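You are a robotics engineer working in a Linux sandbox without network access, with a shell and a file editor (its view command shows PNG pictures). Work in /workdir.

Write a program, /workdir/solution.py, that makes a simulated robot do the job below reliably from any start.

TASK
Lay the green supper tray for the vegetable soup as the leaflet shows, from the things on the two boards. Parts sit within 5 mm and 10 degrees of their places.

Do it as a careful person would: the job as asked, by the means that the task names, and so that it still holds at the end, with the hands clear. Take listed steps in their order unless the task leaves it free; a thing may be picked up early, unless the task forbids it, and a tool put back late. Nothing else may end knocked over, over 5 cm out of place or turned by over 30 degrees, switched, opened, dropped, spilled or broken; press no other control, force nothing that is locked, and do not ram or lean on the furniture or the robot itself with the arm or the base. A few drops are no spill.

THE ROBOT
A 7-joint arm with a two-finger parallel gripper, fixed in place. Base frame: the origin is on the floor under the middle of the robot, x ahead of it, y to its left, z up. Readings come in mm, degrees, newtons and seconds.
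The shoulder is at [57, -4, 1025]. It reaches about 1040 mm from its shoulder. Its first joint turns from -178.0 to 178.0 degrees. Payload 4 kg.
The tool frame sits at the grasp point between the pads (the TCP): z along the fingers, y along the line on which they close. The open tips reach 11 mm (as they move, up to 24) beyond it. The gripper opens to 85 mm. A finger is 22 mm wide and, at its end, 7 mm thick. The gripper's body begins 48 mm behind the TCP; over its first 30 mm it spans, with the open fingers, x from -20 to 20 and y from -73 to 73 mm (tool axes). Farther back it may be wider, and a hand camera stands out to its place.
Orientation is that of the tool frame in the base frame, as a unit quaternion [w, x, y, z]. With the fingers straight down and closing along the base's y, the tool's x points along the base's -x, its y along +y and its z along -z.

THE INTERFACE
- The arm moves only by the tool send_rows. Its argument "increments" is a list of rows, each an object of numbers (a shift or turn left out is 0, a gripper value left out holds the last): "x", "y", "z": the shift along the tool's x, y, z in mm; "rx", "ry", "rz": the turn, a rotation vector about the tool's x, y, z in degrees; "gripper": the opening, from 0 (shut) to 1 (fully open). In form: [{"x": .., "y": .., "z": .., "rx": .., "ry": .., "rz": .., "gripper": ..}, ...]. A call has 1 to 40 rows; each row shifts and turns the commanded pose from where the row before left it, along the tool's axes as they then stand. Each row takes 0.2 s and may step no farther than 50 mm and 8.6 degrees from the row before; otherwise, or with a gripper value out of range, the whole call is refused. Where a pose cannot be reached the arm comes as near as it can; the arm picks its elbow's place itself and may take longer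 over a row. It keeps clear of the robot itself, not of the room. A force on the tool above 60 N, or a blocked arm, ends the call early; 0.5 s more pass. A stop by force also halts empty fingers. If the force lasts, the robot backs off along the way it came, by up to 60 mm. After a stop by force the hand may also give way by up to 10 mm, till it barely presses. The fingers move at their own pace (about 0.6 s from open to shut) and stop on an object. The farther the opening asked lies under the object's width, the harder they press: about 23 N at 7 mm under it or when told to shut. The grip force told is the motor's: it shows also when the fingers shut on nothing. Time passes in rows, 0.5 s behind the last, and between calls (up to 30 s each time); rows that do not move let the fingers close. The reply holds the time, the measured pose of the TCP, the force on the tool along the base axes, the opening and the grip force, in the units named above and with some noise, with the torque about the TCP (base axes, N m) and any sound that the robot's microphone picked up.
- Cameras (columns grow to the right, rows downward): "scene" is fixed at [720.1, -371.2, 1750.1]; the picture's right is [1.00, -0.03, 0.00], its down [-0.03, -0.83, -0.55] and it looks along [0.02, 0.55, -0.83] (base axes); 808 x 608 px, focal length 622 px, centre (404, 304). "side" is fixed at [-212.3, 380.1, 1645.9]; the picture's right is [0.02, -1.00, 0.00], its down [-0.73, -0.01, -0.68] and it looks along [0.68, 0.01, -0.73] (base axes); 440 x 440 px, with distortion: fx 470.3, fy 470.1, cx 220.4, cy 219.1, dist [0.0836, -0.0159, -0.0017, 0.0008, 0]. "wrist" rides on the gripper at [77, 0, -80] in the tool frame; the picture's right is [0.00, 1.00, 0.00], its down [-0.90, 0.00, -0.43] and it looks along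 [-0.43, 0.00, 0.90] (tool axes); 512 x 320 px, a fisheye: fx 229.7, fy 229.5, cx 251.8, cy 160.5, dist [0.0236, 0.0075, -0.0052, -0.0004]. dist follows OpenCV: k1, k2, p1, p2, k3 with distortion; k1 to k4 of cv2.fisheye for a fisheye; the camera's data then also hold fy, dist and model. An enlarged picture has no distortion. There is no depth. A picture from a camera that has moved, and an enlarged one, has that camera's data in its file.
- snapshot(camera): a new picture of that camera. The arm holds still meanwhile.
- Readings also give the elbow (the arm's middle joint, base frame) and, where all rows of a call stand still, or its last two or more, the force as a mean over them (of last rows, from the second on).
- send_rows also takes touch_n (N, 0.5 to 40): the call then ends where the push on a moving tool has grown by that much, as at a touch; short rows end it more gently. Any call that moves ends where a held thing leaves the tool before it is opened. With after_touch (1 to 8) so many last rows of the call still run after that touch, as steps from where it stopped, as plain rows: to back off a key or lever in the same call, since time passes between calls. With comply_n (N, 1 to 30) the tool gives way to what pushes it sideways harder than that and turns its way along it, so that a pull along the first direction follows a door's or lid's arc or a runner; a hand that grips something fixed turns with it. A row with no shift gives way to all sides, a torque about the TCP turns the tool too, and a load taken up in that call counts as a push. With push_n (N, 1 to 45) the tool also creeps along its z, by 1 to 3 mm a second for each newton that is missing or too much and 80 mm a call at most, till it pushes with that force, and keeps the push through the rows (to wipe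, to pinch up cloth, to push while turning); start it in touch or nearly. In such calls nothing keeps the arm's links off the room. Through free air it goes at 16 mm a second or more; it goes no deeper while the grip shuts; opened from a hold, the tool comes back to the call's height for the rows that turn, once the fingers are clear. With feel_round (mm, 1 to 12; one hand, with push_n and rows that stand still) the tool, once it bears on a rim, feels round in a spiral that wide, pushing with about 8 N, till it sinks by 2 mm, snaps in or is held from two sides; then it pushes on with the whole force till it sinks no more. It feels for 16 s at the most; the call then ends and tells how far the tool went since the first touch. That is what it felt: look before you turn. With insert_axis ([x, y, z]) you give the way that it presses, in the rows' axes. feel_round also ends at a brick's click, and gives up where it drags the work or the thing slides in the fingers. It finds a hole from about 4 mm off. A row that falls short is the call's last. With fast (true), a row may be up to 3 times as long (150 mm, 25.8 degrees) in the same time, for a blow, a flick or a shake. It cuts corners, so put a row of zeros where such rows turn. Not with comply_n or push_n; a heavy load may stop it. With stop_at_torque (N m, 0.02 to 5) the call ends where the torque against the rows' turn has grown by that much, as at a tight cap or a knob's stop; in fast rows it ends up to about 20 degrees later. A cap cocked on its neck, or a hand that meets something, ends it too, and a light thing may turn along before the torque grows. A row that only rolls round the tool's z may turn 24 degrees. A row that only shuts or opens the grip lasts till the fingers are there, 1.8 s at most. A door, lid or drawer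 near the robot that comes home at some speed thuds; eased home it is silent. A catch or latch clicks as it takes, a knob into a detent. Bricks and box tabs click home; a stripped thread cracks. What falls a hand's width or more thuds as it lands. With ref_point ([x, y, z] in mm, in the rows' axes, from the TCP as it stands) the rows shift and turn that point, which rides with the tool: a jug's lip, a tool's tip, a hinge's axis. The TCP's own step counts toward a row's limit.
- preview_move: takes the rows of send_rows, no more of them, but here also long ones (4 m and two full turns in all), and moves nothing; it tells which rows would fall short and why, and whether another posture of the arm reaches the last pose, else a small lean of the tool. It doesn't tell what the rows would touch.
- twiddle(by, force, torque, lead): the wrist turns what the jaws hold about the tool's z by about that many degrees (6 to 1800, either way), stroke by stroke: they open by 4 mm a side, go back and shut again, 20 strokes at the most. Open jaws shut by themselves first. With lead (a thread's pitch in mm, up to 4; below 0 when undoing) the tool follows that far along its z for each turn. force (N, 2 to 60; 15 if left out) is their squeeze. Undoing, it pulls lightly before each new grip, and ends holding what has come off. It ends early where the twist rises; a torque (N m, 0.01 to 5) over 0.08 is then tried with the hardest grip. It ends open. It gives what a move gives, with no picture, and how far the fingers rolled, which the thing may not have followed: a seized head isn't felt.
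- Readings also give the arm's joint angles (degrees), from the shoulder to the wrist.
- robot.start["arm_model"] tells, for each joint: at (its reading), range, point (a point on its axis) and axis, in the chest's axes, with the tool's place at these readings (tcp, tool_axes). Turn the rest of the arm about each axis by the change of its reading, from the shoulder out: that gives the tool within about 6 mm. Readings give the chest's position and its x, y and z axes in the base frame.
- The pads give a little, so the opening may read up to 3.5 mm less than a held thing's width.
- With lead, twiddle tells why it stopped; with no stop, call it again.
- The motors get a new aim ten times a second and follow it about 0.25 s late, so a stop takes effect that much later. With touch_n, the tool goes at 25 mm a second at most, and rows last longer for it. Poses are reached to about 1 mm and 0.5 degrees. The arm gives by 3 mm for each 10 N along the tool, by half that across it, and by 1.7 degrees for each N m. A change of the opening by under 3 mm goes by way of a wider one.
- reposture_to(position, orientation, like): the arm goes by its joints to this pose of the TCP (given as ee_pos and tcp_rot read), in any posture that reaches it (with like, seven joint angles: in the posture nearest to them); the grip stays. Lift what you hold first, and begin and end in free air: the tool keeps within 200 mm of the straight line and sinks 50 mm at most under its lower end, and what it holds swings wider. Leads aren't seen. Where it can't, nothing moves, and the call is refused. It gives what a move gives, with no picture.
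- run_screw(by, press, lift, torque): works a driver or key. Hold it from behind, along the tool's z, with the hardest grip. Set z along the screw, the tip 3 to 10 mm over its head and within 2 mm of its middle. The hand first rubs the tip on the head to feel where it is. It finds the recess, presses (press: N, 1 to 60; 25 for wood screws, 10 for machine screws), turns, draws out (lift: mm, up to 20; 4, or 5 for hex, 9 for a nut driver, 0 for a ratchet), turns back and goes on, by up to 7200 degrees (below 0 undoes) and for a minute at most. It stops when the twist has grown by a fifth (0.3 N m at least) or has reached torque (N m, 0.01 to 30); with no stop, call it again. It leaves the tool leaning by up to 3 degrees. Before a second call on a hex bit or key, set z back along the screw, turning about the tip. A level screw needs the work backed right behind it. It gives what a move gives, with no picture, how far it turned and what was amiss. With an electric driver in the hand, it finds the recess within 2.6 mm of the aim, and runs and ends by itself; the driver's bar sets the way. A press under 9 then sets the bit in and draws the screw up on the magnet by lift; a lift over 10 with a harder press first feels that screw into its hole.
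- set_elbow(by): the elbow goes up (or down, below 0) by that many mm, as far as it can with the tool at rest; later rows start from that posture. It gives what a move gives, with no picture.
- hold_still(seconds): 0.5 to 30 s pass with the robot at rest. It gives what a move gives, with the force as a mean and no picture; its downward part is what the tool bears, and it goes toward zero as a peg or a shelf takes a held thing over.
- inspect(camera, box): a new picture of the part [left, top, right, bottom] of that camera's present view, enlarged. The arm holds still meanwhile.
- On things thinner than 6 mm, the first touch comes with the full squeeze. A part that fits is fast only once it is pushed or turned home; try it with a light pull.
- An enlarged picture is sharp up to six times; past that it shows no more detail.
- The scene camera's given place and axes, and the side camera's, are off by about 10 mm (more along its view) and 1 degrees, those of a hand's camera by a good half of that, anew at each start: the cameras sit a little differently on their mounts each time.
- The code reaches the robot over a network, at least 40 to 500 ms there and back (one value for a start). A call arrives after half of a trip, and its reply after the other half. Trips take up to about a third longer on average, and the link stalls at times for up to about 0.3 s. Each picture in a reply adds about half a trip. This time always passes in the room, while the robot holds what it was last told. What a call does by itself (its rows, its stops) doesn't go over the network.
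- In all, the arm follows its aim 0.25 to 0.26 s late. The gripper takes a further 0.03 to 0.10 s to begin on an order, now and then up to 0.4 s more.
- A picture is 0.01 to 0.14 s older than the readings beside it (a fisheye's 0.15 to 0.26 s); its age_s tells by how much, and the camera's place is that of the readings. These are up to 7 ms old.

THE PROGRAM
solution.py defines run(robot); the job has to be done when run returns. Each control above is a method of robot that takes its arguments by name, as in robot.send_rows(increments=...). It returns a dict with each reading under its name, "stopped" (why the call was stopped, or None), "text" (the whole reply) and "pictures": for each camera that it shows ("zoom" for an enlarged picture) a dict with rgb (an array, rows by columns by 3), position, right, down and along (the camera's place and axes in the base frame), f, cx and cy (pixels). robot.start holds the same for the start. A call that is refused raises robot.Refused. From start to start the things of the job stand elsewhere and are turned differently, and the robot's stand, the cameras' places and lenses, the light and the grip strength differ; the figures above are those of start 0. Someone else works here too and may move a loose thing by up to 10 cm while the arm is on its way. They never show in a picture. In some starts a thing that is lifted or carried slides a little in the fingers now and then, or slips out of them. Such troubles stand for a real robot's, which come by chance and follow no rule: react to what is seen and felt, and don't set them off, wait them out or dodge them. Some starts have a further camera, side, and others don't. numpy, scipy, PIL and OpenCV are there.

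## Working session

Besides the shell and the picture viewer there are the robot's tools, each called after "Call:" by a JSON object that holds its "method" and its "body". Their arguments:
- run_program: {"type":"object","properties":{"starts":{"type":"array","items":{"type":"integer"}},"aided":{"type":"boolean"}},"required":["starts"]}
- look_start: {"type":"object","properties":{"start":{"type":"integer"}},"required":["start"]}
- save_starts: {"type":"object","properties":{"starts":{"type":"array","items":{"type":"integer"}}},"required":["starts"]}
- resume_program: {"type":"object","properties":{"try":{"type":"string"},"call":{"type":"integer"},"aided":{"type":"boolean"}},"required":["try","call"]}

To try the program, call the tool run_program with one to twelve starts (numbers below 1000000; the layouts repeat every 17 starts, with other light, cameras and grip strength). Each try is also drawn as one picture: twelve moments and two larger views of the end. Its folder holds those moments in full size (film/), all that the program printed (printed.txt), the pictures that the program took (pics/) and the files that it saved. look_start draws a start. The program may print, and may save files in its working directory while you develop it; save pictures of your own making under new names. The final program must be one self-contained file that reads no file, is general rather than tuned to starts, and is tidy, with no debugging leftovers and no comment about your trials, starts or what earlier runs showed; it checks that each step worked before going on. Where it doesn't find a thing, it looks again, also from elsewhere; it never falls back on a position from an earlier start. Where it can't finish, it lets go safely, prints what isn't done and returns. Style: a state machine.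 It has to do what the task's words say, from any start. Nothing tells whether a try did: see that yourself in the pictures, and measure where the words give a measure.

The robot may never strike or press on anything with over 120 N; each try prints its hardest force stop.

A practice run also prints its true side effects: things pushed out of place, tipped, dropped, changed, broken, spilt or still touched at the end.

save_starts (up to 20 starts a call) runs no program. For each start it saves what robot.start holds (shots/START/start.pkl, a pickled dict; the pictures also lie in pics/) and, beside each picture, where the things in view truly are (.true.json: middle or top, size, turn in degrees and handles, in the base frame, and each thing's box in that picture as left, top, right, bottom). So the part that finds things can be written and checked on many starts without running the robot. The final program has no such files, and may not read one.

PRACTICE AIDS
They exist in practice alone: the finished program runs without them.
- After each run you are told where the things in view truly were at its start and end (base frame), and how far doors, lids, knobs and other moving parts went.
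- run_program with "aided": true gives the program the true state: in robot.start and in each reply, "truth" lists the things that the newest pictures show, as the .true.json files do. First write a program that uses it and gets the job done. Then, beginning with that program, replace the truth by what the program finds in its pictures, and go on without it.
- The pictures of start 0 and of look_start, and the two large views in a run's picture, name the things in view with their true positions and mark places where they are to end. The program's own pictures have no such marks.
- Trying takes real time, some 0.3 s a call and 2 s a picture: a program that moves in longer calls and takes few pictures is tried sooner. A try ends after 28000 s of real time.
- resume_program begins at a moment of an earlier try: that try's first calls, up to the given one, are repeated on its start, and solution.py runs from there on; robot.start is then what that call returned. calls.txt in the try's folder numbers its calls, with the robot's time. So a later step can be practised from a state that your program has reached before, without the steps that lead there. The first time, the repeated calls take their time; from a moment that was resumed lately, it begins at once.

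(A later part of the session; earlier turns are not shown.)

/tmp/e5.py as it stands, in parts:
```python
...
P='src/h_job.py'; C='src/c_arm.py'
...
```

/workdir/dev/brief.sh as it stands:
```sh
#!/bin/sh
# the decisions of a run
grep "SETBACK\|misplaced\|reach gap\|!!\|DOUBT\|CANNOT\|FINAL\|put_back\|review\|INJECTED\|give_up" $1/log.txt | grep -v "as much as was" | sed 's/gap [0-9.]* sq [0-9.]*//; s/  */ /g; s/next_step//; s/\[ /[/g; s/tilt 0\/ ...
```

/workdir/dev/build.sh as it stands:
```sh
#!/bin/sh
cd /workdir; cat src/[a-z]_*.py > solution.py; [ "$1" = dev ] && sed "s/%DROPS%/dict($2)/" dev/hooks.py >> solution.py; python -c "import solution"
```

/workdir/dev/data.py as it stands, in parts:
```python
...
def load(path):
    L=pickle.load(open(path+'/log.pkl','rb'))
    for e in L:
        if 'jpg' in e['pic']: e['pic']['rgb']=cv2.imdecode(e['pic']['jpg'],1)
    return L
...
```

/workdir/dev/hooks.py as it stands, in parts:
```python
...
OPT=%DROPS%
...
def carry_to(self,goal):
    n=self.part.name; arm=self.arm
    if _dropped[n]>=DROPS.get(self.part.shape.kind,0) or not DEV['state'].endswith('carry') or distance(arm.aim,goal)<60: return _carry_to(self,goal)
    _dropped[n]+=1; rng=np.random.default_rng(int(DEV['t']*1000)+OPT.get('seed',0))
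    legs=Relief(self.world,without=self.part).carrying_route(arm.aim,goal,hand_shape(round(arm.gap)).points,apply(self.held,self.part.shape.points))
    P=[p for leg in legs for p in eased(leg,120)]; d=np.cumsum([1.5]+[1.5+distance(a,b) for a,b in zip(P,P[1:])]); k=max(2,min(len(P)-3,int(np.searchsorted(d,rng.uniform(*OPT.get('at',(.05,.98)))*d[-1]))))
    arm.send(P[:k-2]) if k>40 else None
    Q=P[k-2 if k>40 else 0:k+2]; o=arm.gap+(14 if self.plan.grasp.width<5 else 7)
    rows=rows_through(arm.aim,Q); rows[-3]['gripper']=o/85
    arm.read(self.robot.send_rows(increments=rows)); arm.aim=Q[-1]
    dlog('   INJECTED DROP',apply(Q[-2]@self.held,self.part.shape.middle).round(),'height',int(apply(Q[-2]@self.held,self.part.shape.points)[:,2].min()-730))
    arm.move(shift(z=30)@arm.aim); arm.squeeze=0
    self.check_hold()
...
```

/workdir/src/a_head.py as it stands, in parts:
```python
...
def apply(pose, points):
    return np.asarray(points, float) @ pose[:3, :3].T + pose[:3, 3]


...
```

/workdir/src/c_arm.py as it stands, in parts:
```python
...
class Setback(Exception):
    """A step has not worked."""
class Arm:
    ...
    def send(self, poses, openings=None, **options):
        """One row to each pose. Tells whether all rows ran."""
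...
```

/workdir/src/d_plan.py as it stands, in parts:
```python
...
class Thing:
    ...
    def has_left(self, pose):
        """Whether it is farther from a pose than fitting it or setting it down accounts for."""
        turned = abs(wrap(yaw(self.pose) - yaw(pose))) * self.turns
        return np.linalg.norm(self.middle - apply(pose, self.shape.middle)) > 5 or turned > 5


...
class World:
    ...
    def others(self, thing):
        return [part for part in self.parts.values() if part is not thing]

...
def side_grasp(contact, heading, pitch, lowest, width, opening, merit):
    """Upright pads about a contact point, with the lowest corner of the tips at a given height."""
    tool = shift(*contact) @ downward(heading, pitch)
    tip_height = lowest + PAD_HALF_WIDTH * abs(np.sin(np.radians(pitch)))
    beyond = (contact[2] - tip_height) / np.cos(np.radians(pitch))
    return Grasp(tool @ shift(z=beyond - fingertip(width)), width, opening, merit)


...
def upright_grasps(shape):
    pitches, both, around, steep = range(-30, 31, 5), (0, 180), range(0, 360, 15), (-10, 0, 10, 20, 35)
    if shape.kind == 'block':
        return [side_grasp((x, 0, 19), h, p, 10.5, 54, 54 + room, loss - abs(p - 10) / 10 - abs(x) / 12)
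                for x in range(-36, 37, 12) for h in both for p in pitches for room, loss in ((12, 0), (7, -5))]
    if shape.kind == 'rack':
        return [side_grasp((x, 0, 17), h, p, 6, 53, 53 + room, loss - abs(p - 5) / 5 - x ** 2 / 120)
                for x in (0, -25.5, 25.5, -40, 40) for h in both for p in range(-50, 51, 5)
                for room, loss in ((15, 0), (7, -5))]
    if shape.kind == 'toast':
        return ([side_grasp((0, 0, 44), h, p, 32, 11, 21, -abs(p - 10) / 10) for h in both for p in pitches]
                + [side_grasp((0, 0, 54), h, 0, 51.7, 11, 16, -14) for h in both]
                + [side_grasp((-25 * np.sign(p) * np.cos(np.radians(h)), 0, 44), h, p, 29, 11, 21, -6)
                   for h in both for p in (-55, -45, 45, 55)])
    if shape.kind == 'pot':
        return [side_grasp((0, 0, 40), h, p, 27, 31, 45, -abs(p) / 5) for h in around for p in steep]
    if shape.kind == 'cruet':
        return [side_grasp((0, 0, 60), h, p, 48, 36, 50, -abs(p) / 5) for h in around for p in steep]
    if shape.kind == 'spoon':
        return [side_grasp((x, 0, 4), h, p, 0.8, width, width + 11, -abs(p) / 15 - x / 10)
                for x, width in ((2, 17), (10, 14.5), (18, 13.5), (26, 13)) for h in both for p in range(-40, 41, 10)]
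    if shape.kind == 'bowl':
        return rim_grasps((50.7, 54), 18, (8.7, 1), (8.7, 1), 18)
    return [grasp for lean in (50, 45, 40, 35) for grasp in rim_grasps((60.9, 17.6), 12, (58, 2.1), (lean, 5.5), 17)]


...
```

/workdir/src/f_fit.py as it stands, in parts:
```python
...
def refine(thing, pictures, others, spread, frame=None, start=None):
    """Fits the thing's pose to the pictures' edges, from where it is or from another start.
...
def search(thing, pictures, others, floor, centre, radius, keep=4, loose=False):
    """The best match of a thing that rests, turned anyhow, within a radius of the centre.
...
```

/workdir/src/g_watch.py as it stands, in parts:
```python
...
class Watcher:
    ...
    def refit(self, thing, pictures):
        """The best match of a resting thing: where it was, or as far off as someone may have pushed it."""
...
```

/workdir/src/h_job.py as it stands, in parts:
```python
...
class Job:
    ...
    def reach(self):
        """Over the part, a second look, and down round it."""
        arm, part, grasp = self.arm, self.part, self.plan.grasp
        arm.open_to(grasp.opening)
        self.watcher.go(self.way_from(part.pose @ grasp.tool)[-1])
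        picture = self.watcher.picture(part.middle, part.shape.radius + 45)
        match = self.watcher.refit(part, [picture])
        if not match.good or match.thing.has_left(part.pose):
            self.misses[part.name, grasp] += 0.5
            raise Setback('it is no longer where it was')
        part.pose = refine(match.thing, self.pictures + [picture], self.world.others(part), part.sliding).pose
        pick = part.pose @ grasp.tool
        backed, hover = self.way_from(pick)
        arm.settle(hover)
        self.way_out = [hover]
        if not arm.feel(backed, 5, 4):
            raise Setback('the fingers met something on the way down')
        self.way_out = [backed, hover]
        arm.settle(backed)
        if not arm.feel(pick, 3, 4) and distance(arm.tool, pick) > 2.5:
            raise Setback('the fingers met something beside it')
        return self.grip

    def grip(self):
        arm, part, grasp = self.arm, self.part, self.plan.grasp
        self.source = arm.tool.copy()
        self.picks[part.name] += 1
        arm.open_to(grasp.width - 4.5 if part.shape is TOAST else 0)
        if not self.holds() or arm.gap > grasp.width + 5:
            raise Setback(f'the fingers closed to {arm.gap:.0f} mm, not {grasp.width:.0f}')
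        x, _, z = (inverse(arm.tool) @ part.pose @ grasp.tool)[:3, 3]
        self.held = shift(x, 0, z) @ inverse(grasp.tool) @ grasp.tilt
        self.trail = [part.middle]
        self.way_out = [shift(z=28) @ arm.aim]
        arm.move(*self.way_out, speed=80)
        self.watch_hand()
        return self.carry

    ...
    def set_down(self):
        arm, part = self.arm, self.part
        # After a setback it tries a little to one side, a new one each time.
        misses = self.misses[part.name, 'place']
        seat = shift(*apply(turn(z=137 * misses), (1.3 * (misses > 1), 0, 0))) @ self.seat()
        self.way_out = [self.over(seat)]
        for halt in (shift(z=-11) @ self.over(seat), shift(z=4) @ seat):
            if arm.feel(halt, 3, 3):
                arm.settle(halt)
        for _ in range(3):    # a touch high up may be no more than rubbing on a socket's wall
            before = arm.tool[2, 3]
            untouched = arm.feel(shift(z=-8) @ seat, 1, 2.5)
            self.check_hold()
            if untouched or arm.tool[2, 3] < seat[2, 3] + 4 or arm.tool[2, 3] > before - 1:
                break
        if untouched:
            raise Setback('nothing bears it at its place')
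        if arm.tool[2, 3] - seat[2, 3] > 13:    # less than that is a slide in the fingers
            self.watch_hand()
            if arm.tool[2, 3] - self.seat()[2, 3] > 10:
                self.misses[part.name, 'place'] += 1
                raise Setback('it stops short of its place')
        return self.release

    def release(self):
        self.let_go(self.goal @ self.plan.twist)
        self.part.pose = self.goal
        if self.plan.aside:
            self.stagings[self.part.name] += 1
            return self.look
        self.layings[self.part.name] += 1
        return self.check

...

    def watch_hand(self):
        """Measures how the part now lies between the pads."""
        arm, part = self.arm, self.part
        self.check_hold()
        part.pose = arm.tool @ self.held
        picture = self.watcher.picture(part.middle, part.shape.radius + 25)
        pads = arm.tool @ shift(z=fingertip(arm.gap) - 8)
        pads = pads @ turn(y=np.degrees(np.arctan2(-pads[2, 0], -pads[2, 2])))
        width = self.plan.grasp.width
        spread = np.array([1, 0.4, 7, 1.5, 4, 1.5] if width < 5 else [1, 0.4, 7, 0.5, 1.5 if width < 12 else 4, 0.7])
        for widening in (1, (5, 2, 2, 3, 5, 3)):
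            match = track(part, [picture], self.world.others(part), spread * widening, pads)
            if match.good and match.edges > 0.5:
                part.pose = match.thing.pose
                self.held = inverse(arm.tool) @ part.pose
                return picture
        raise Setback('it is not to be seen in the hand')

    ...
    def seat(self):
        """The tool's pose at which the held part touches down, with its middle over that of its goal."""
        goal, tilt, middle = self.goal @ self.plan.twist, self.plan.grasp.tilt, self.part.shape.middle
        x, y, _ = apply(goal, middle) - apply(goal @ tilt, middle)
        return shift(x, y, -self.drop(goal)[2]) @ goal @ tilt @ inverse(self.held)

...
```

```bash
cd /workdir; cat > /tmp/e1.py <<'EOF'
from dev.ed import *
sub('src/h_job.py','''        picture = self.watcher.picture(part.middle, part.shape.radius + 45)
        match = self.watcher.refit(part, [picture])
        if not match.good or match.thing.has_left(part.pose):
            self.misses[part.name, grasp] += 0.5
            raise Setback('it is no longer where it was')
        part.pose = refine(match.thing, self.pictures + [picture], self.world.others(part), part.sliding).pose
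''','''        seen, picture = self.watch_spot()
        part.pose = refine(seen, self.pictures + [picture], self.world.others(part), part.sliding).pose
''')
sub('src/h_job.py','''        self.source = arm.tool.copy()
''','''        self.watch_spot()
        self.source = arm.tool.copy()
''')
sub('src/h_job.py','''    def watch_hand(self):
''','''    def watch_spot(self):
        """Makes sure, from where the hand is, that the part has kept its spot. Gives the fit and the picture."""
        part = self.part
        picture = self.watcher.picture(part.middle, part.shape.radius + 45)
        match = self.watcher.refit(part, [picture])
        if not match.good or match.thing.has_left(part.pose):
            self.misses[part.name, self.plan.grasp] += 0.5
            raise Setback('it is no longer where it was')
        return match.thing, picture

    def watch_hand(self):
''')
sub('src/h_job.py','''        if untouched:
            raise Setback('nothing bears it at its place')
        if arm.tool[2, 3] - seat[2, 3] > 13:    # less than that is a slide in the fingers
            self.watch_hand()
            if arm.tool[2, 3] - self.seat()[2, 3] > 10:
                self.misses[part.name, 'place'] += 1
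                raise Setback('it stops short of its place')
        return self.release
''','''        height = arm.tool[2, 3] - seat[2, 3]
        if height > 13:    # less than that is a slide in the fingers
            self.watch_hand()
            height = arm.tool[2, 3] - self.seat()[2, 3]
            trouble = height > 10 and 'it stops short of its place'
        else:
            trouble = (untouched or height < -3.5 - 2 * misses and not self.plan.aside) and 'nothing bears it there'
        if trouble:
            self.misses[part.name, 'place'] += 1
            raise Setback(trouble)
        return self.release
''')
EOF
PYTHONPATH=$PYTHONPATH:/workdir python /tmp/e1.py; python - <<'EOF'
import pickle
for r in ('020_start120','020_start124','019_start101'):
    print(r,{k:v['call'] for k,v in pickle.load(open(f'runs/{r}/states.pkl','rb')).items()})
EOF
sed -n 300,312p runs/020_start124/calls.txt | cut -c1-150
```

```text
020_start120 {'cruet block': 33, 'salt pot': 66, 'pepper pot': 98, 'olive oil cruet': 128, 'almond oil cruet': 158, 'saucer': 192, 'bowl': 260, 'toast rack': 294, 'far toast': 326, 'middle toast': 363, 'near toast': 400, 'spoon': 431}
020_start124 {'cruet block': 33, 'salt pot': 68, 'pepper pot': 101, 'olive oil cruet': 133, 'almond oil cruet': 164, 'saucer': 192, 'bowl': 235, 'toast rack': 269, 'far toast': 301, 'middle toast': 338, 'near toast': 371, 'spoon': 403}
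019_start101 {'cruet block': 39, 'salt pot': 74, 'pepper pot': 108, 'olive oil cruet': 143, 'almond oil cruet': 176, 'saucer': 208, 'bowl': 243, 'toast rack': 281, 'far toast': 316, 'middle toast': 347, 'near toast': 379, 'spoon': 414}
300 768.9 s send_rows
301 771.9 s send_rows
302 771.9 s inspect
303 773.0 s preview_move
304 774.4 s send_rows
305 778.6 s send_rows
306 778.7 s inspect
307 780.4 s send_rows
308 781.8 s send_rows
309 783.2 s send_rows
310 784.6 s send_rows
311 786.0 s send_rows
312 787.4 s send_rows
```

```bash
cd /workdir; cat > /tmp/e1.py <<'EOF'
from dev.ed import *
cut('src/h_job.py',"        height = arm.tool[2, 3] - seat[2, 3]\n","    def release",'''        height = arm.tool[2, 3] - seat[2, 3]
        if height > 13:    # less than that is a slide in the fingers
            self.watch_hand()
            height = 3 + arm.tool[2, 3] - self.seat()[2, 3]
        if untouched or height > 13 or height < -3.5 - 2 * misses and not self.plan.aside:
            self.misses[part.name, 'place'] += 1
            raise Setback('it stops short of its place' if height > 0 else 'nothing bears it at its place')
        return self.release

''')
EOF
PYTHONPATH=$PYTHONPATH:/workdir python /tmp/e1.py; sh dev/build.sh dev "resume=('020_start124','far toast'),toast=1,spoon=1,at=(.05,.6),seed=1"
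```

```text
(no output)
```

Call:
{"method": "resume_program", "body": {"try": "020_start124", "call": 301, "aided": true}}

```text
start 124: the program ran to its end; ended at 1716 s after 362 calls; force stops 0; side effects: none; picture: runs/021_start124/film.png
truly, at the start (base frame, mm): green supper tray middle [540.0, 299.0, 738.0], turned -37.0 degrees; cruet block middle [809.0, 131.0, 752.0], turned -44.0 degrees; olive oil cruet middle [695.0, 137.0, 797.0], turned -44.0 degrees; salt pot middle [646.0, 87.0, 769.0], turned -44.0 degrees; pepper pot middle [745.0, 88.0, 769.0], turned -44.0 degrees; almond oil cruet middle [696.0, 38.0, 797.0], turned -44.0 degrees; yellow saucer middle [254.0, 644.0, 749.0], turned -38.0 degrees; yellow bowl middle [371.0, 555.0, 766.0], turned -38.0 degrees; toast rack middle [305.0, 470.0, 754.0], turned 52.0 degrees; toast half middle [774.0, -52.0, 768.0], turned -44.0 degrees; toast half middle [799.0, -26.0, 768.0], turned -44.0 degrees; toast half middle [824.0, 0.0, 768.0], turned -44.0 degrees; yellow spoon middle [201.0, 549.0, 750.0], turned -38.0 degrees; beech board middle [288.0, 570.0, 734.0], turned -38.0 degrees
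truly, at the end (base frame, mm): green supper tray middle [540.0, 298.0, 738.0], turned -37.0 degrees; cruet block middle [581.0, 352.0, 747.0], turned -37.0 degrees; olive oil cruet middle [524.0, 397.0, 798.0], turned -37.0 degrees; salt pot middle [562.0, 368.0, 770.0], turned -37.0 degrees; pepper pot middle [601.0, 338.0, 770.0], turned -37.0 degrees; almond oil cruet middle [640.0, 310.0, 798.0], turned -37.0 degrees; yellow saucer middle [455.0, 320.0, 744.0], turned -37.0 degrees; yellow bowl middle [455.0, 323.0, 765.0], turned -36.0 degrees; toast rack middle [600.0, 214.0, 749.0], turned -37.0 degrees; toast half middle [584.0, 195.0, 769.0], turned -37.0 degrees; toast half middle [601.0, 214.0, 769.0], turned -38.0 degrees; toast half middle [615.0, 236.0, 769.0], turned -37.0 degrees; yellow spoon middle [529.0, 261.0, 745.0], turned -127.0 degrees; beech board middle [777.0, 64.0, 742.0], turned -44.0 degrees; bread plate middle [728.0, 468.0, 749.0], turned -45.0 degrees; bread slice middle [746.0, 473.0, 769.0]
far toast: it slipped out of the fingers
middle toast: it slipped out of the fingers
near toast: it slipped out of the fingers
spoon: it slipped out of the fingers
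spoon: the fingers closed to 25 mm, not 17
spoon: the fingers closed to 24 mm, not 17
spoon: the fingers closed to 21 mm, not 14
The tray is laid.
t 1716.2 cpu 295 MB 412 relaid [] staged {'near toast': 1, 'spoon': 1}
```

```bash
cd /workdir; sh dev/brief.sh runs/021_start124 160 | grep -v DOUBT; grep -A14 "INJ" runs/021_start124/log.txt | grep "search\|track" | cut -c1-150 | head -30
```

```text
 775.1 far toast reach score 17.5 w11 pick -44 [-17. -18. 0.] place -38
 800.3 INJECTED DROP [781. 134. 788.] height 28
 801.9 SETBACK it slipped out of the fingers
 854.8 far toast reach score 23.9 w11 pick -43 [-17. -18. 0.] place -38
 922.2 far toast  misplaced [1. 0.1] out/side -0.8 0.7 ERR [-0. -0.2 -0.9] yaw -0.2 TRAY ERR [0.4 0.6 -0.1] yaw 0.2
 938.2 middle toast reach score 15.7 w11 pick -44 [-14. -14. 0.] place -38
 964.3 INJECTED DROP [667. 131. 796.] height 36
 965.9 SETBACK it slipped out of the fingers
1020.4 middle toast reach score 23.2 w11 pick -41 [-10. -11. 0.] place -38
1082.8 middle toast  misplaced [1.6 0.2] out/side 0.9 1.3 ERR [-0.1 0.4 -0.9] yaw 0.2 TRAY ERR [0.4 0.6 -0.1] yaw 0.2
1098.9 near toast reach score 23.6 w11 pick -44 [-7. -7. 0.] place -38
1125.1 INJECTED DROP [759. 11. 802.] height 42
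1126.7 SETBACK it slipped out of the fingers
1199.0 near toast reach score 10.5 w58 pick -40 [-35. -39. 0.] place 151 ASIDE [711. 62. 786.] up [-1. 0. 0.]
1262.1 near toast reach score 14.5 w11 pick -121 [36. -22. 0.] place -39
1334.2 near toast  misplaced [0.9 0.4] out/side -0.5 0.7 ERR [0.3 -0.3 -0.9] yaw -0.2 TRAY ERR [0.4 0.6 -0.1] yaw 0.2
1355.8 spoon reach score 26.2 w13 pick 142 [25. 31. 0.] place 53
1383.2 INJECTED DROP [354. 377. 797.] height 48
1384.8 SETBACK it slipped out of the fingers
1448.3 spoon reach score 33.0 w17 pick 105 [5. 5. 0.] place 90 ASIDE [251. 630. 753.] up [0. 0. 1.]
1471.2 SETBACK the fingers closed to 25 mm, not 17
1487.0 spoon reach score 32.3 w17 pick 104 [15. 8. 0.] place 90 ASIDE [251. 630. 753.] up [0. 0. 1.]
1510.7 SETBACK the fingers closed to 24 mm, not 17
1521.7 spoon reach score 32.2 w14.5 pick 104 [5. 5. 0.] place 90 ASIDE [251. 630. 753.] up [0. 0. 1.]
1545.2 SETBACK the fingers closed to 21 mm, not 14
1556.0 spoon reach score 31.4 w13.5 pick 104 [5. 5. 0.] place 90 ASIDE [251. 630. 753.] up [0. 0. 1.]
1602.9 spoon reach score 28.6 w13 pick 90 [40. 0. 0.] place 53
1668.6 spoon  misplaced [1. 0.1] out/side 1.0 0.1 ERR [-1.4 -1. -0.9] tilt 0/23 yaw 0.4 TRAY ERR [-0. 0.2 -0.1] yaw 0.3
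1668.6 spoon review 
1716.2 FINAL [('cruet ', 1.9, 0.2), ('salt p', 1.0, 0.0), ('pepper', 0.9, 0.0), ('olive ', 1.9, 0.0), ('almond', 1.9, 0.0), ('saucer', 2.9, 0.0), ('bowl', 1.4, 
 827.2    track far toast n3 0.28/0.01/1.8 NOTGOOD at [619.1 234.5 767.8] lean 5 moved 3.6 ERR [-193.9  133.5   -0.2] tilt 5/0 yaw 7.0 1.2s
 827.2    search far toast n3 0.65/0.78/3.0  at [813.2 100.6 767.8] lean 1 ERR [ 0.2 -0.4 -0.2] tilt 1/0 yaw -0.1 7.6s
 854.8    track far toast n3 0.69/0.79/3.0  at [813.  100.7 767.6] lean 1 moved 0.3 ERR [ 0.  -0.3 -0.4] tilt 1/0 yaw -0.1 1.1s
 991.7    track middle toast n3 0.33/0.22/2.0 NOTGOOD at [613.1 222.8 769.7] lean 25 moved 15.8 ERR [ -1.9 -13.2   0.7] tilt 25/0 yaw -0.4 1.6s
 991.7    search middle toast n3 0.58/0.76/3.0  at [690.6 104.6 768. ] lean 1 ERR [-0.4  0.6 -0. ] tilt 1/0 yaw 0.4 7.6s
1020.4    track middle toast n3 0.58/0.77/3.0  at [690.7 104.2 768.3] lean 0 moved 0.5 ERR [-0.3  0.2  0.3] tilt 0/0 yaw 0.4 1.2s
1151.1    track near toast n3 0.22/0.07/0.5 NOTGOOD at [582.3 196.3 771.4] lean 2 moved 4.5 ERR [-18.7 -17.7   2.4] tilt 2/0 yaw 1.5 1.3s
1151.1    search near toast n3 0.35/0.37/3.0 NOTGOOD at [803.9  14.1 753.1] lean 16 ERR [46.9 -5.9 -0.9] tilt 16/91 yaw 3.3 8.0s
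1151.1    search near toast n3 0.31/0.49/3.0 NOTGOOD at [755.1  -1.9 790.6] lean 80 ERR [ -1.9 -21.9  36.6] tilt 80/91 yaw -42.4 13.0s
1151.1    search near toast n3 0.64/0.52/3.0  at [757.2  18.4 751.4] lean 92 ERR [ 0.2 -1.6 -2.6] tilt 92/91 yaw 0.0 15.3s
1417.9    track spoon n3 0.06/0.03/1.6 NOTGOOD at [539.2 243.  757.7] lean 20 moved 22.9 ERR [ 202.8 -149.2    6.9] tilt 20/31 yaw -62.7 1.7s
1417.9    search spoon n3 0.86/0.78/3.0  at [338.2 391.7 750.3] lean 8 ERR [ 0.9 -1.  -0.7] tilt 8/31 yaw 2.5 10.0s
1448.3    track spoon n3 0.89/0.78/3.0  at [338.3 391.9 750.4] lean 7 moved 0.2 ERR [ 1.  -0.9 -0.6] tilt 7/31 yaw 2.4 1.7s
```

```bash
cd /workdir; grep -n -A22 "1448.3 spoon reach" runs/021_start124/log.txt | cut -c1-170; python - <<'EOF'
import pickle,numpy as np
T=pickle.load(open('runs/021_start124/trace.pkl','rb'))
for t in T:
    if 1460<t[0]<1476 or 1560<t[0]<1582:
        s=[q for q in t[-1] or [] if 'yellow spoon'==q['name']]
        print(t[0],t[1],t[2][:3,3].round(1),t[3],t[4],t[5],s and (s[0]['centre'],s[0]['yaw'],s[0]['tilt']))
EOF
```

```text
214:1448.3 spoon reach gap 85.2 sq 0.1 score 33.0 w17 pick 105 [5. 5. 0.] place 90 ASIDE [251. 630. 753.] up [0. 0. 1.]
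215-1460.1    pic 71
216-1460.1    track spoon n1 0.88/0.59/1.0  at [337.7 391.9 750.4] lean 7 moved 0.6 ERR [ 0.5 -0.8 -0.6] tilt 7/31 yaw 2.5 0.7s
217-1469.3 spoon grip gap 28.1 sq 0.0 
218-1469.3    pic 72
219-1469.3    track spoon n1 0.86/0.41/1.0  at [337.7 391.9 750.4] lean 7 moved 0.1 ERR [ 0.4 -0.9 -0.6] tilt 7/31 yaw 2.5 0.8s
220-1471.2 SETBACK the fingers closed to 25 mm, not 17
221-1471.2 spoon recover gap 24.8 sq 33.8 
222-1475.3 spoon look gap 28.6 sq 0.0 
223-1482.3    reposture [ 50.  10.  -8. 104.   4.  55. -10.]
224-1487.0    pic 73
225-1487.0    track spoon n1 0.91/0.77/1.0  at [339.2 391.9 750.4] lean 7 moved 1.4 ERR [ 0.9 -1.8 -0.6] tilt 7/31 yaw 2.8 0.6s
226-1487.0 spoon choose_grasp gap 85.1 sq 0.0 
227-1487.0 spoon reach gap 85.1 sq 0.0 score 32.3 w17 pick 104 [15.  8.  0.] place 90 ASIDE [251. 630. 753.] up [0. 0. 1.]
228-1499.8    pic 74
229-1499.8    track spoon n1 0.90/0.52/1.0  at [339.  392.  750.4] lean 7 moved 0.2 ERR [ 0.7 -1.8 -0.6] tilt 7/31 yaw 2.9 0.6s
230-1508.8 spoon grip gap 28.1 sq 0.0 
231-1508.8    pic 75
232-1508.8    track spoon n1 0.91/0.42/1.0  at [338.6 391.8 750.4] lean 7 moved 0.4 ERR [ 0.4 -1.9 -0.6] tilt 7/31 yaw 2.9 0.7s
233-1510.7 SETBACK the fingers closed to 24 mm, not 17
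234-1510.7 spoon recover gap 24.4 sq 34.1 
235-1514.8 spoon look gap 27.8 sq 0.0 
236-1521.7    pic 76
1460.1 spoon reach [341.3 388.  811.2] 28.1 0.0 [0.8 0.7 0.1] ([337.0, 393.0, 748.0], -78.0, 31)
1462.5 spoon reach [340.7 388.8 811.2] 28.1 0.1 [ 0.   0.5 -0.9] ([337.0, 393.0, 748.0], -78.0, 31)
1464.3 spoon reach [340.2 391.  784.4] 28.1 0.1 [ 0.4 -0.4  0.4] ([337.0, 393.0, 748.0], -78.0, 31)
1465.7 spoon reach [340.6 388.3 783.2] 28.1 0.1 [-0.9  0.8  0.6] ([337.0, 393.0, 748.0], -78.0, 31)
1467.1 spoon reach [340.1 389.2 783. ] 28.1 0.1 [-0.6 -0.4 -1.2] ([337.0, 393.0, 748.0], -78.0, 31)
1469.3 spoon reach [340.2 389.1 761.4] 28.1 0.0 [ 0.6 -0.2  0.7] ([337.0, 393.0, 748.0], -78.0, 31)
1471.2 spoon grip [340.3 389.1 761.8] 24.8 33.8 [-0.2 -0.1  1. ] ([338.0, 393.0, 748.0], -78.0, 31)
1472.5 spoon recover [340.3 389.1 761.8] 28.6 0.0 [0.  0.1 0.2] ([338.0, 394.0, 748.0], -79.0, 31)
1475.3 spoon recover [340.8 389.3 812.9] 28.6 0.0 [ 0.   0.6 -0.9] ([338.0, 394.0, 748.0], -79.0, 31)
1563.3 spoon reach [299.5 346.7 897.3] 24.3 0.1 [ 0.2 -1.1  0.7] ([340.0, 394.0, 748.0], -79.0, 31)
1568.5 spoon reach [346.3 374.7 812.1] 24.3 0.1 [-0.8  0.7 -0.6] ([340.0, 394.0, 748.0], -79.0, 31)
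1570.8 spoon reach [346.6 373.7 812. ] 24.3 0.0 [0.  0.  0.2] ([340.0, 394.0, 748.0], -79.0, 31)
1572.8 spoon reach [347.1 372.6 781. ] 24.3 0.1 [ 0.4 -0.4  0.6] ([340.0, 394.0, 748.0], -79.0, 31)
1574.2 spoon reach [346.7 374.  781.5] 24.3 0.1 [-0.1 -0.5  0.2] ([340.0, 394.0, 748.0], -79.0, 31)
1576.4 spoon reach [345.7 374.7 759.3] 24.3 0.0 [-0.2 -0.7 -0.5] ([340.0, 394.0, 748.0], -79.0, 31)
1578.6 spoon grip [346.  374.7 759.8] 16.1 34.0 [0.6 0.1 0.1] ([340.0, 394.0, 748.0], -79.0, 31)
1580.4 spoon grip [345.6 374.1 787.3] 16.1 34.2 [ 0.9 -0.4  0. ] ([340.0, 393.0, 775.0], -79.0, 31)
```

```bash
cd /workdir; python -m dev.show runs/021_start124 71 +72 73 >/dev/null
```

```text
(no output)
```

View /workdir/pics/a.png

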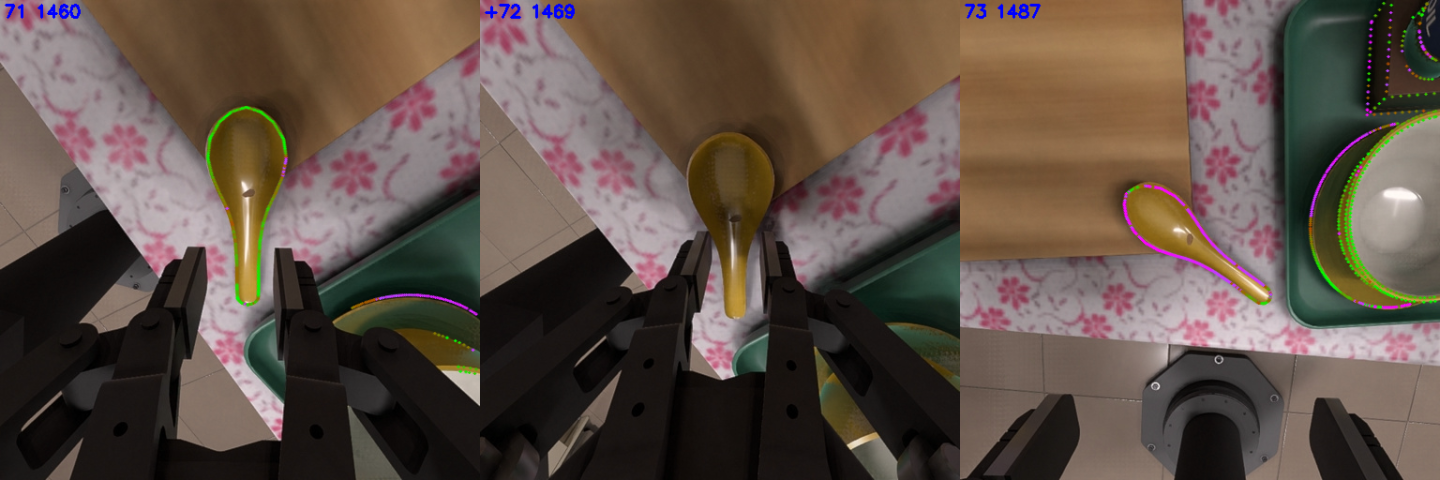

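```bash
cd /workdir; cat > /tmp/e1.py <<'EOF'
from dev.ed import *
sub('src/d_plan.py','''        return [side_grasp((x, 0, 4), h, p, 0.8, width, width + 11, -abs(p) / 15 - x / 10)
                for x, width in ((2, 17), (10, 14.5), (18, 13.5), (26, 13)) for h in both for p in range(-40, 41, 10)]
''','''        return [side_grasp((x, 0, 4), h, p, 0.8, width, width + 11, -abs(p) / 15 - abs(x - 18) / 5)
                for x, width in ((10, 18), (18, 14.5), (26, 13), (34, 13)) for h in both for p in range(-40, 41, 10)]
''')
EOF
PYTHONPATH=$PYTHONPATH:/workdir python /tmp/e1.py; grep -h "spoon carry gap" runs/0[12]*/log.txt | awk '{print $5}' | tr '\n' ' '; echo; grep "left the tool" runs/01[2-7]*/log.txt runs/019*/log.txt runs/02*/log.txt | cut -c1-200; for r in runs/01[2-7]*; do echo -n "$r: "; grep -v "^t \|tray is" $r/printed.txt | tr '\n' ';' | cut -c1-200; echo; done
```

```text
15.3 15.3 14.9 15.2 15.4 15.4 14.9 15.2 15.3 15.2 15.2 15.3 15.1 15.0 15.3 16.1 15.3 
runs/013_start2/log.txt: 736.7    !! stopped in row 29: the held thing left the tool; the commanded pose is [] [685.7, 152.7, 873.8] [-0.1, -0.1, 0.8]
runs/013_start2/log.txt:1016.2    !! stopped in row 24: the held thing left the tool; the commanded pose is ['heard: thud'] [683.7, 50.4, 905.0] [1.0, 0.9, -0.2]
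runs/014_start5/log.txt: 172.6    !! stopped in row 6: the held thing left the tool; the commanded pose is  [] [787.0, 152.9, 801.2] [0.5, -0.6, 0.0]
runs/015_start8/log.txt: 172.4    !! stopped in row 8: the held thing left the tool; the commanded pose is  [] [777.9, 163.0, 847.6] [0.4, -0.6, 0.1]
runs/016_start10/log.txt: 176.9    !! stopped in row 9: the held thing left the tool; the commanded pose is  [] [772.6, 137.9, 819.6] [0.5, 0.5, -0.7]
runs/012_start1: saucer: it found no way there; nothing moved;saucer: it found no way there; nothing moved;saucer: it found no way there; nothing moved;saucer: it found no way there; nothing moved;saucer: it found no 

runs/013_start2: olive oil cruet: it stops short of its place;far toast: it slipped out of the fingers;far toast: it stops short of its place;far toast: it stops short of its place;near toast: it slipped out of the fi

runs/014_start2: 
runs/014_start3: cruet block: it is no longer where it was;saucer: the arm fell short;saucer: the arm fell short;saucer: the arm fell short;spoon: the hand cannot get at it;spoon: the hand cannot get at it;spoon: the 

runs/014_start5: cruet block: it slipped out of the fingers;saucer: it is not to be seen in the hand;saucer: it is not to be seen in the hand;saucer: it is not to be seen in the hand;saucer: it is not to be seen in th

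runs/015_start7: cruet block: it slipped out of the fingers;salt pot: it slipped out of the fingers;pepper pot: it slipped out of the fingers;olive oil cruet: it slipped out of the fingers;almond oil cruet: it slipped

runs/015_start8: cruet block: it slipped out of the fingers;salt pot: it slipped out of the fingers;salt pot: it stops short of its place;pepper pot: it slipped out of the fingers;olive oil cruet: it slipped out of th

runs/016_start10: cruet block: it slipped out of the fingers;

runs/016_start11: saucer: the arm fell short;

runs/016_start9: pepper pot: it stops short of its place;saucer: the fingers met something beside it;

runs/017_start12: bowl: it is no longer where it was;

runs/017_start13: salt pot: it stops short of its place;

runs/017_start14: 
```

```bash
cd /workdir; grep -h -A3 "toast rack carry" runs/020_start124/log.txt | grep route | cut -c1-200; sh dev/build.sh dev "resume=('020_start124','toast rack'),until='toast rack',rack=2,at=(.3,.7),seed=2"
```

```text
 718.1    route [(305, 469, 36), (344, 436, 29), (382, 402, 78), (421, 369, 80), (460, 336, 81), (499, 302, 81), (538, 269, 81), (576, 235, 23)] 0.5s
```

Call:
{"method": "resume_program", "body": {"try": "020_start124", "call": 269, "aided": true}}

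```text
start 124: the program ran to its end; ended at 1056 s after 152 calls; force stops 0; side effects: none; picture: runs/022_start124/film.png
truly, at the start (base frame, mm): green supper tray middle [540.0, 299.0, 738.0], turned -37.0 degrees; cruet block middle [809.0, 131.0, 752.0], turned -44.0 degrees; olive oil cruet middle [695.0, 137.0, 797.0], turned -44.0 degrees; salt pot middle [646.0, 87.0, 769.0], turned -44.0 degrees; pepper pot middle [745.0, 88.0, 769.0], turned -44.0 degrees; almond oil cruet middle [696.0, 38.0, 797.0], turned -44.0 degrees; yellow saucer middle [254.0, 644.0, 749.0], turned -38.0 degrees; yellow bowl middle [371.0, 555.0, 766.0], turned -38.0 degrees; toast rack middle [305.0, 470.0, 754.0], turned 52.0 degrees; toast half middle [774.0, -52.0, 768.0], turned -44.0 degrees; toast half middle [799.0, -26.0, 768.0], turned -44.0 degrees; toast half middle [824.0, 0.0, 768.0], turned -44.0 degrees; yellow spoon middle [201.0, 549.0, 750.0], turned -38.0 degrees; beech board middle [288.0, 570.0, 734.0], turned -38.0 degrees
truly, at the end (base frame, mm): green supper tray middle [540.0, 298.0, 738.0], turned -37.0 degrees; cruet block middle [581.0, 352.0, 747.0], turned -37.0 degrees; olive oil cruet middle [524.0, 397.0, 798.0], turned -37.0 degrees; salt pot middle [562.0, 368.0, 770.0], turned -37.0 degrees; pepper pot middle [601.0, 338.0, 770.0], turned -37.0 degrees; almond oil cruet middle [640.0, 310.0, 798.0], turned -37.0 degrees; yellow saucer middle [455.0, 320.0, 744.0], turned -37.0 degrees; yellow bowl middle [454.0, 323.0, 765.0], turned -41.0 degrees; toast rack middle [600.0, 214.0, 749.0], turned -37.0 degrees; toast half middle [774.0, -52.0, 768.0], turned -44.0 degrees; toast half middle [799.0,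 -26.0, 768.0], turned -44.0 degrees; toast half middle [824.0, 0.0, 768.0], turned -44.0 degrees; yellow spoon middle [200.0, 549.0, 750.0], turned -38.0 degrees; beech board middle [777.0, 64.0, 742.0], turned -44.0 degrees; bread plate middle [728.0, 468.0, 749.0], turned -45.0 degrees; bread slice middle [746.0, 473.0, 769.0]
toast rack: it slipped out of the fingers
toast rack: it slipped out of the fingers
Not done: far toast, middle toast, near toast, spoon.
t 1055.8 cpu 95 MB 429 relaid [] staged {}
```

```bash
cd /workdir; sh dev/brief.sh runs/022_start124 160 | grep -v DOUBT; grep -A14 "INJ" runs/022_start124/log.txt | grep "search\|track" | cut -c1-150 | head -30
```

```text
 696.5 toast rack reach score 30.7 w53 pick 142 [6. 8. 0.] place 53
 729.5 INJECTED DROP [446. 348. 829.] height 81
 731.1 SETBACK it slipped out of the fingers
 817.4 toast rack reach score 34.0 w53 pick 131 [-7. -11. 0.] place 120 ASIDE [274. 631. 754.] up [0. 0. 1.]
 845.7 INJECTED DROP [381. 460. 787.] height 29
 847.3 SETBACK it slipped out of the fingers
 912.4 bowl  misplaced [7.1 0. ] out/side 0.0 0.0 ERR [0.3 0. -0.4] TRAY ERR [0.1 0.2 -0.1] yaw 0.2
 912.4 bowl reach score 35.8 w4 pick 53 [-5. -7. 0.] place 53
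 967.2 bowl  misplaced [1.7 0. ] out/side 1.3 -1.0 ERR [0.4 0. -0.4] TRAY ERR [0.1 0.2 -0.1] yaw 0.2
 981.6 toast rack reach score 31.4 w53 pick 123 [6. 2. 0.] place 53
1048.7 toast rack  misplaced [0.8 0.1] out/side -0.7 -0.5 ERR [-0.2 0.1 -0.4] yaw 0.4 TRAY ERR [-0. 0.2 -0.1] yaw 0.3
1055.8 FINAL [('cruet ', 1.8, 0.1), ('salt p', 0.9, 0.0), ('pepper', 0.9, 0.0), ('olive ', 2.0, 0.0), ('almond', 0.5, 0.0), ('saucer', 3.2, 0.0), ('bowl', 1.7, 
 754.3    track toast rack n3 0.01/0.00/2.6 NOTGOOD at [598.5 215.8 746.8] lean 2 moved 2.5 ERR [ 185.5 -192.2  -13.2] tilt 2/18 yaw -78.3 0.9s
 754.3    search toast rack n3 0.50/0.82/2.5  at [413.1 407.7 758.9] lean 16 ERR [ 0.1 -0.3 -1.1] tilt 16/18 yaw -1.3 4.7s
 754.3    search toast rack n3 0.43/0.78/2.9  at [410.  411.3 751.6] lean 85 ERR [-3.   3.3 -8.4] tilt 85/18 yaw -52.2 5.6s
 754.3    search toast rack n3 0.27/0.76/2.4 NOTGOOD at [406.7 391.9 755. ] lean 84 ERR [ -6.3 -16.1  -5. ] tilt 84/18 yaw -1.5 6.5s
 754.3    search toast rack n3 0.48/0.78/2.2  at [411.  412.3 741.7] lean 172 ERR [ -2.    4.3 -18.3] tilt 172/18 yaw -1.7 5.8s
 754.3    search toast rack n3 0.57/0.81/2.5  at [413.1 407.6 759.7] lean 18 ERR [ 0.1 -0.4 -0.3] tilt 18/18 yaw -1.4 2.9s
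 875.7    track toast rack n3 0.01/0.00/0.3 NOTGOOD at [600.7 215.4 748.9] lean 0 moved 1.0 ERR [ 202.7 -220.6  -10.1] tilt 0/5 yaw -70.2 0.9s
 875.7    search toast rack n3 0.60/0.81/3.0  at [398.1 435.4 758.4] lean 5 ERR [ 0.1 -0.6 -0.6] tilt 5/5 yaw -0.2 5.2s
 899.5    track toast rack n3 0.63/0.81/3.0  at [397.9 435.5 759.7] lean 4 moved 1.3 ERR [-0.1 -0.5  0.7] tilt 4/5 yaw -0.2 0.9s
```

```bash
cd /workdir; cat > /tmp/st.py <<'EOF'
import re,glob
for r in sorted(glob.glob('runs/01[2-9]*/log.txt')+glob.glob('runs/020*/log.txt')):
    st=None; out=[]
    for l in open(r):
        m=re.match(r'\s*[\d.]+ (\S.*) (\w+) gap',l)
        if m and not l[7:].startswith('  '): st=(m[1],m[2])
        m=re.search(r'track (.*) n1 ([\d.]+)/.* moved ([\d.]+)',l)
        if m and st and m[1]==st[0] and st[1] in('grip','carry') and float(m[3])>3 and float(m[2])>.6: out.append(f'{m[1][:8]}:{st[1][0]}{m[3]}')
        if 'left the tool' in l: out.append(st[0][:8]+':OUT')
    print(r[5:-8],' '.join(out)[:200])
EOF
python /tmp/st.py
```

```text
012_start1 
013_start2 cruet bl:c3.3 far toas:OUT near toa:OUT
014_start2 saucer:g3.4 bowl:g10.5
014_start3 near toa:g3.2
014_start5 cruet bl:OUT saucer:g3.4 saucer:c26.4 saucer:c8.9 saucer:c9.0
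015_start7 cruet bl:g4.8
015_start8 cruet bl:OUT middle t:c3.3
016_start10 cruet bl:OUT
016_start11 
016_start9 
017_start12 
017_start13 far toas:c5.8
017_start14 far toas:g3.2 near toa:g4.2
018_start15 pepper p:g3.5 saucer:g3.1 saucer:g5.5 saucer:g3.3 saucer:g4.5
019_start101 middle t:c4.4 near toa:c3.2
019_start106 saucer:g3.4 near toa:g3.1
019_start108 
020_start120 saucer:g5.1 saucer:c4.2 middle t:g3.6
020_start121 far toas:c6.7 near toa:c3.5
020_start122 
020_start124 
```

```bash
cd /workdir; cat > /tmp/e1.py <<'EOF'
from dev.ed import *
sub('dev/hooks.py',"    arm.send(P[:k-2]) if k>40 else None\n","""    if 'over' in OPT: k=int(np.argmin([np.linalg.norm((apply(p@self.held,self.part.shape.middle)-self.world.parts[OPT['over']].middle)[:2]) for p in P]))+OPT.get('late',0)
    arm.send(P[:k-2]) if k>40 else None
""")
EOF
PYTHONPATH=$PYTHONPATH:/workdir python /tmp/e1.py; sh dev/build.sh dev "resume=('020_start124','toast rack'),until='toast rack',rack=1,over='bowl',late=2"
```

```text
(no output)
```

Call:
{"method": "resume_program", "body": {"try": "020_start124", "call": 269, "aided": true}}

```text
start 124: the program ran to its end; ended at 864 s after 64 calls; force stops 0; side effects: none; picture: runs/023_start124/film.png
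truly, at the start (base frame, mm): green supper tray middle [540.0, 299.0, 738.0], turned -37.0 degrees; cruet block middle [809.0, 131.0, 752.0], turned -44.0 degrees; olive oil cruet middle [695.0, 137.0, 797.0], turned -44.0 degrees; salt pot middle [646.0, 87.0, 769.0], turned -44.0 degrees; pepper pot middle [745.0, 88.0, 769.0], turned -44.0 degrees; almond oil cruet middle [696.0, 38.0, 797.0], turned -44.0 degrees; yellow saucer middle [254.0, 644.0, 749.0], turned -38.0 degrees; yellow bowl middle [371.0, 555.0, 766.0], turned -38.0 degrees; toast rack middle [305.0, 470.0, 754.0], turned 52.0 degrees; toast half middle [774.0, -52.0, 768.0], turned -44.0 degrees; toast half middle [799.0, -26.0, 768.0], turned -44.0 degrees; toast half middle [824.0, 0.0, 768.0], turned -44.0 degrees; yellow spoon middle [201.0, 549.0, 750.0], turned -38.0 degrees; beech board middle [288.0, 570.0, 734.0], turned -38.0 degrees
truly, at the end (base frame, mm): green supper tray middle [540.0, 298.0, 738.0], turned -37.0 degrees; cruet block middle [581.0, 352.0, 747.0], turned -37.0 degrees; olive oil cruet middle [524.0, 397.0, 798.0], turned -37.0 degrees; salt pot middle [562.0, 368.0, 770.0], turned -37.0 degrees; pepper pot middle [601.0, 338.0, 770.0], turned -37.0 degrees; almond oil cruet middle [640.0, 310.0, 798.0], turned -37.0 degrees; yellow saucer middle [455.0, 320.0, 744.0], turned -37.0 degrees; yellow bowl middle [455.0, 323.0, 765.0], turned -38.0 degrees; toast rack middle [600.0, 216.0, 749.0], turned -37.0 degrees; toast half middle [774.0, -52.0, 768.0], turned -44.0 degrees; toast half middle [799.0, -26.0, 768.0], turned -44.0 degrees; toast half middle [824.0, 0.0, 768.0], turned -44.0 degrees; yellow spoon middle [201.0, 549.0, 750.0], turned -38.0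 degrees; beech board middle [777.0, 64.0, 742.0], turned -44.0 degrees; bread plate middle [728.0, 468.0, 749.0], turned -45.0 degrees; bread slice middle [746.0, 473.0, 769.0]
toast rack: it slipped out of the fingers
Not done: far toast, middle toast, near toast, spoon.
t 864.3 cpu 62 MB 298 relaid [] staged {}
```

```bash
cd /workdir; sh dev/brief.sh runs/023_start124 160 | grep -v DOUBT; grep -A20 "INJ" runs/023_start124/log.txt | grep "search\|track\|pic" | cut -c1-150 | head -30
```

```text
 696.6 toast rack reach score 30.7 w53 pick 142 [6. 8. 0.] place 53
 728.8 INJECTED DROP [497. 304. 830.] height 81
 730.4 SETBACK it slipped out of the fingers
 799.9 toast rack reach score 25.4 w53 pick 92 [10. 0. 0.] place 53
 856.1 toast rack  misplaced [0.7 0.1] out/side 0.7 0.0 ERR [0.3 -0.6 -0.4] yaw 0.3 TRAY ERR [0. 0.2 -0.1] yaw 0.3
 864.3 FINAL [('cruet ', 1.9, 0.1), ('salt p', 0.9, 0.0), ('pepper', 0.9, 0.0), ('olive ', 2.0, 0.0), ('almond', 0.5, 0.0), ('saucer', 1.2, 0.0), ('bowl', 0.1, 
 737.7    pic 4
 742.0    pic 5
 747.1    pic 6
 754.8    pic 7
 754.8    track toast rack n3 0.05/0.00/3.0 NOTGOOD at [585.6 197.8 748.6] lean 8 moved 22.2 ERR [ 117.6 -133.2  -59.4] tilt 8/0 yaw -38.7 0.9s
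 754.8    search toast rack n3 0.17/0.84/2.9 NOTGOOD at [458.  132.8 750. ] lean 13 ERR [ -10.  -198.2  -58. ] tilt 13/0 yaw 40.5 4.7s
 754.8    search toast rack n3 0.28/0.78/2.8 NOTGOOD at [448.5 155.2 775.9] lean 88 ERR [ -19.5 -175.8  -32.1] tilt 88/0 yaw 9.9 5.6s
 754.8    search toast rack n3 0.19/0.69/3.0 NOTGOOD at [401.5 197.7 755.6] lean 93 ERR [ -66.5 -133.3  -52.4] tilt 93/0 yaw 43.1 6.9s
 754.8    search toast rack n3 0.35/0.85/2.8 NOTGOOD at [459.5 126.  733.9] lean 165 ERR [  -8.5 -205.   -74.1] tilt 165/0 yaw 43.5 6.1s
 754.8    search toast rack n3 0.54/0.76/3.0  at [467.8 331.  808. ] lean 0 ERR [-0.2  0.   0. ] tilt 0/0 yaw 0.3 3.5s
 787.2    pic 8
 792.1    pic 9
 799.9    pic 10
 799.9    track toast rack n3 0.55/0.77/3.0  at [467.7 331.1 807.9] lean 0 moved 0.2 ERR [-0.3  0.1 -0.1] tilt 0/0 yaw 0.2 1.1s
 799.9 toast rack reach gap 85.1 sq 0.0 score 25.4 w53 pick 92 [10.  0.  0.] place 53
 807.4    pic 11
```

```bash
cd /workdir; sh dev/build.sh dev "resume=('020_start124','toast rack'),until='toast rack',rack=1,over='bowl',late=1"
```

```text
(no output)
```

Call:
{"method": "resume_program", "body": {"try": "020_start124", "call": 269, "aided": true}}

```text
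start 124: the program ran to its end; ended at 1157 s after 117 calls; force stops 0; side effects: none; picture: runs/024_start124/film.png
truly, at the start (base frame, mm): green supper tray middle [540.0, 299.0, 738.0], turned -37.0 degrees; cruet block middle [809.0, 131.0, 752.0], turned -44.0 degrees; olive oil cruet middle [695.0, 137.0, 797.0], turned -44.0 degrees; salt pot middle [646.0, 87.0, 769.0], turned -44.0 degrees; pepper pot middle [745.0, 88.0, 769.0], turned -44.0 degrees; almond oil cruet middle [696.0, 38.0, 797.0], turned -44.0 degrees; yellow saucer middle [254.0, 644.0, 749.0], turned -38.0 degrees; yellow bowl middle [371.0, 555.0, 766.0], turned -38.0 degrees; toast rack middle [305.0, 470.0, 754.0], turned 52.0 degrees; toast half middle [774.0, -52.0, 768.0], turned -44.0 degrees; toast half middle [799.0, -26.0, 768.0], turned -44.0 degrees; toast half middle [824.0, 0.0, 768.0], turned -44.0 degrees; yellow spoon middle [201.0, 549.0, 750.0], turned -38.0 degrees; beech board middle [288.0, 570.0, 734.0], turned -38.0 degrees
truly, at the end (base frame, mm): green supper tray middle [540.0, 298.0, 738.0], turned -37.0 degrees; cruet block middle [581.0, 352.0, 747.0], turned -37.0 degrees; olive oil cruet middle [524.0, 397.0, 798.0], turned -37.0 degrees; salt pot middle [562.0, 368.0, 770.0], turned -37.0 degrees; pepper pot middle [601.0, 338.0, 770.0], turned -37.0 degrees; almond oil cruet middle [640.0, 310.0, 798.0], turned -37.0 degrees; yellow saucer middle [455.0, 320.0, 744.0], turned -37.0 degrees; yellow bowl middle [455.0, 328.0, 765.0], turned -32.0 degrees; toast rack middle [600.0, 215.0, 749.0], turned 143.0 degrees; toast half middle [774.0, -52.0, 768.0], turned -44.0 degrees; toast half middle [799.0, -26.0, 768.0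], turned -44.0 degrees; toast half middle [824.0, 0.0, 768.0], turned -44.0 degrees; yellow spoon middle [201.0, 549.0, 750.0], turned -38.0 degrees; beech board middle [777.0, 64.0, 742.0], turned -44.0 degrees; bread plate middle [728.0, 468.0, 749.0], turned -45.0 degrees; bread slice middle [746.0, 473.0, 769.0]
toast rack: it slipped out of the fingers
Not done: far toast, middle toast, near toast, spoon.
t 1156.7 cpu 285 MB 307 relaid [] staged {}
```

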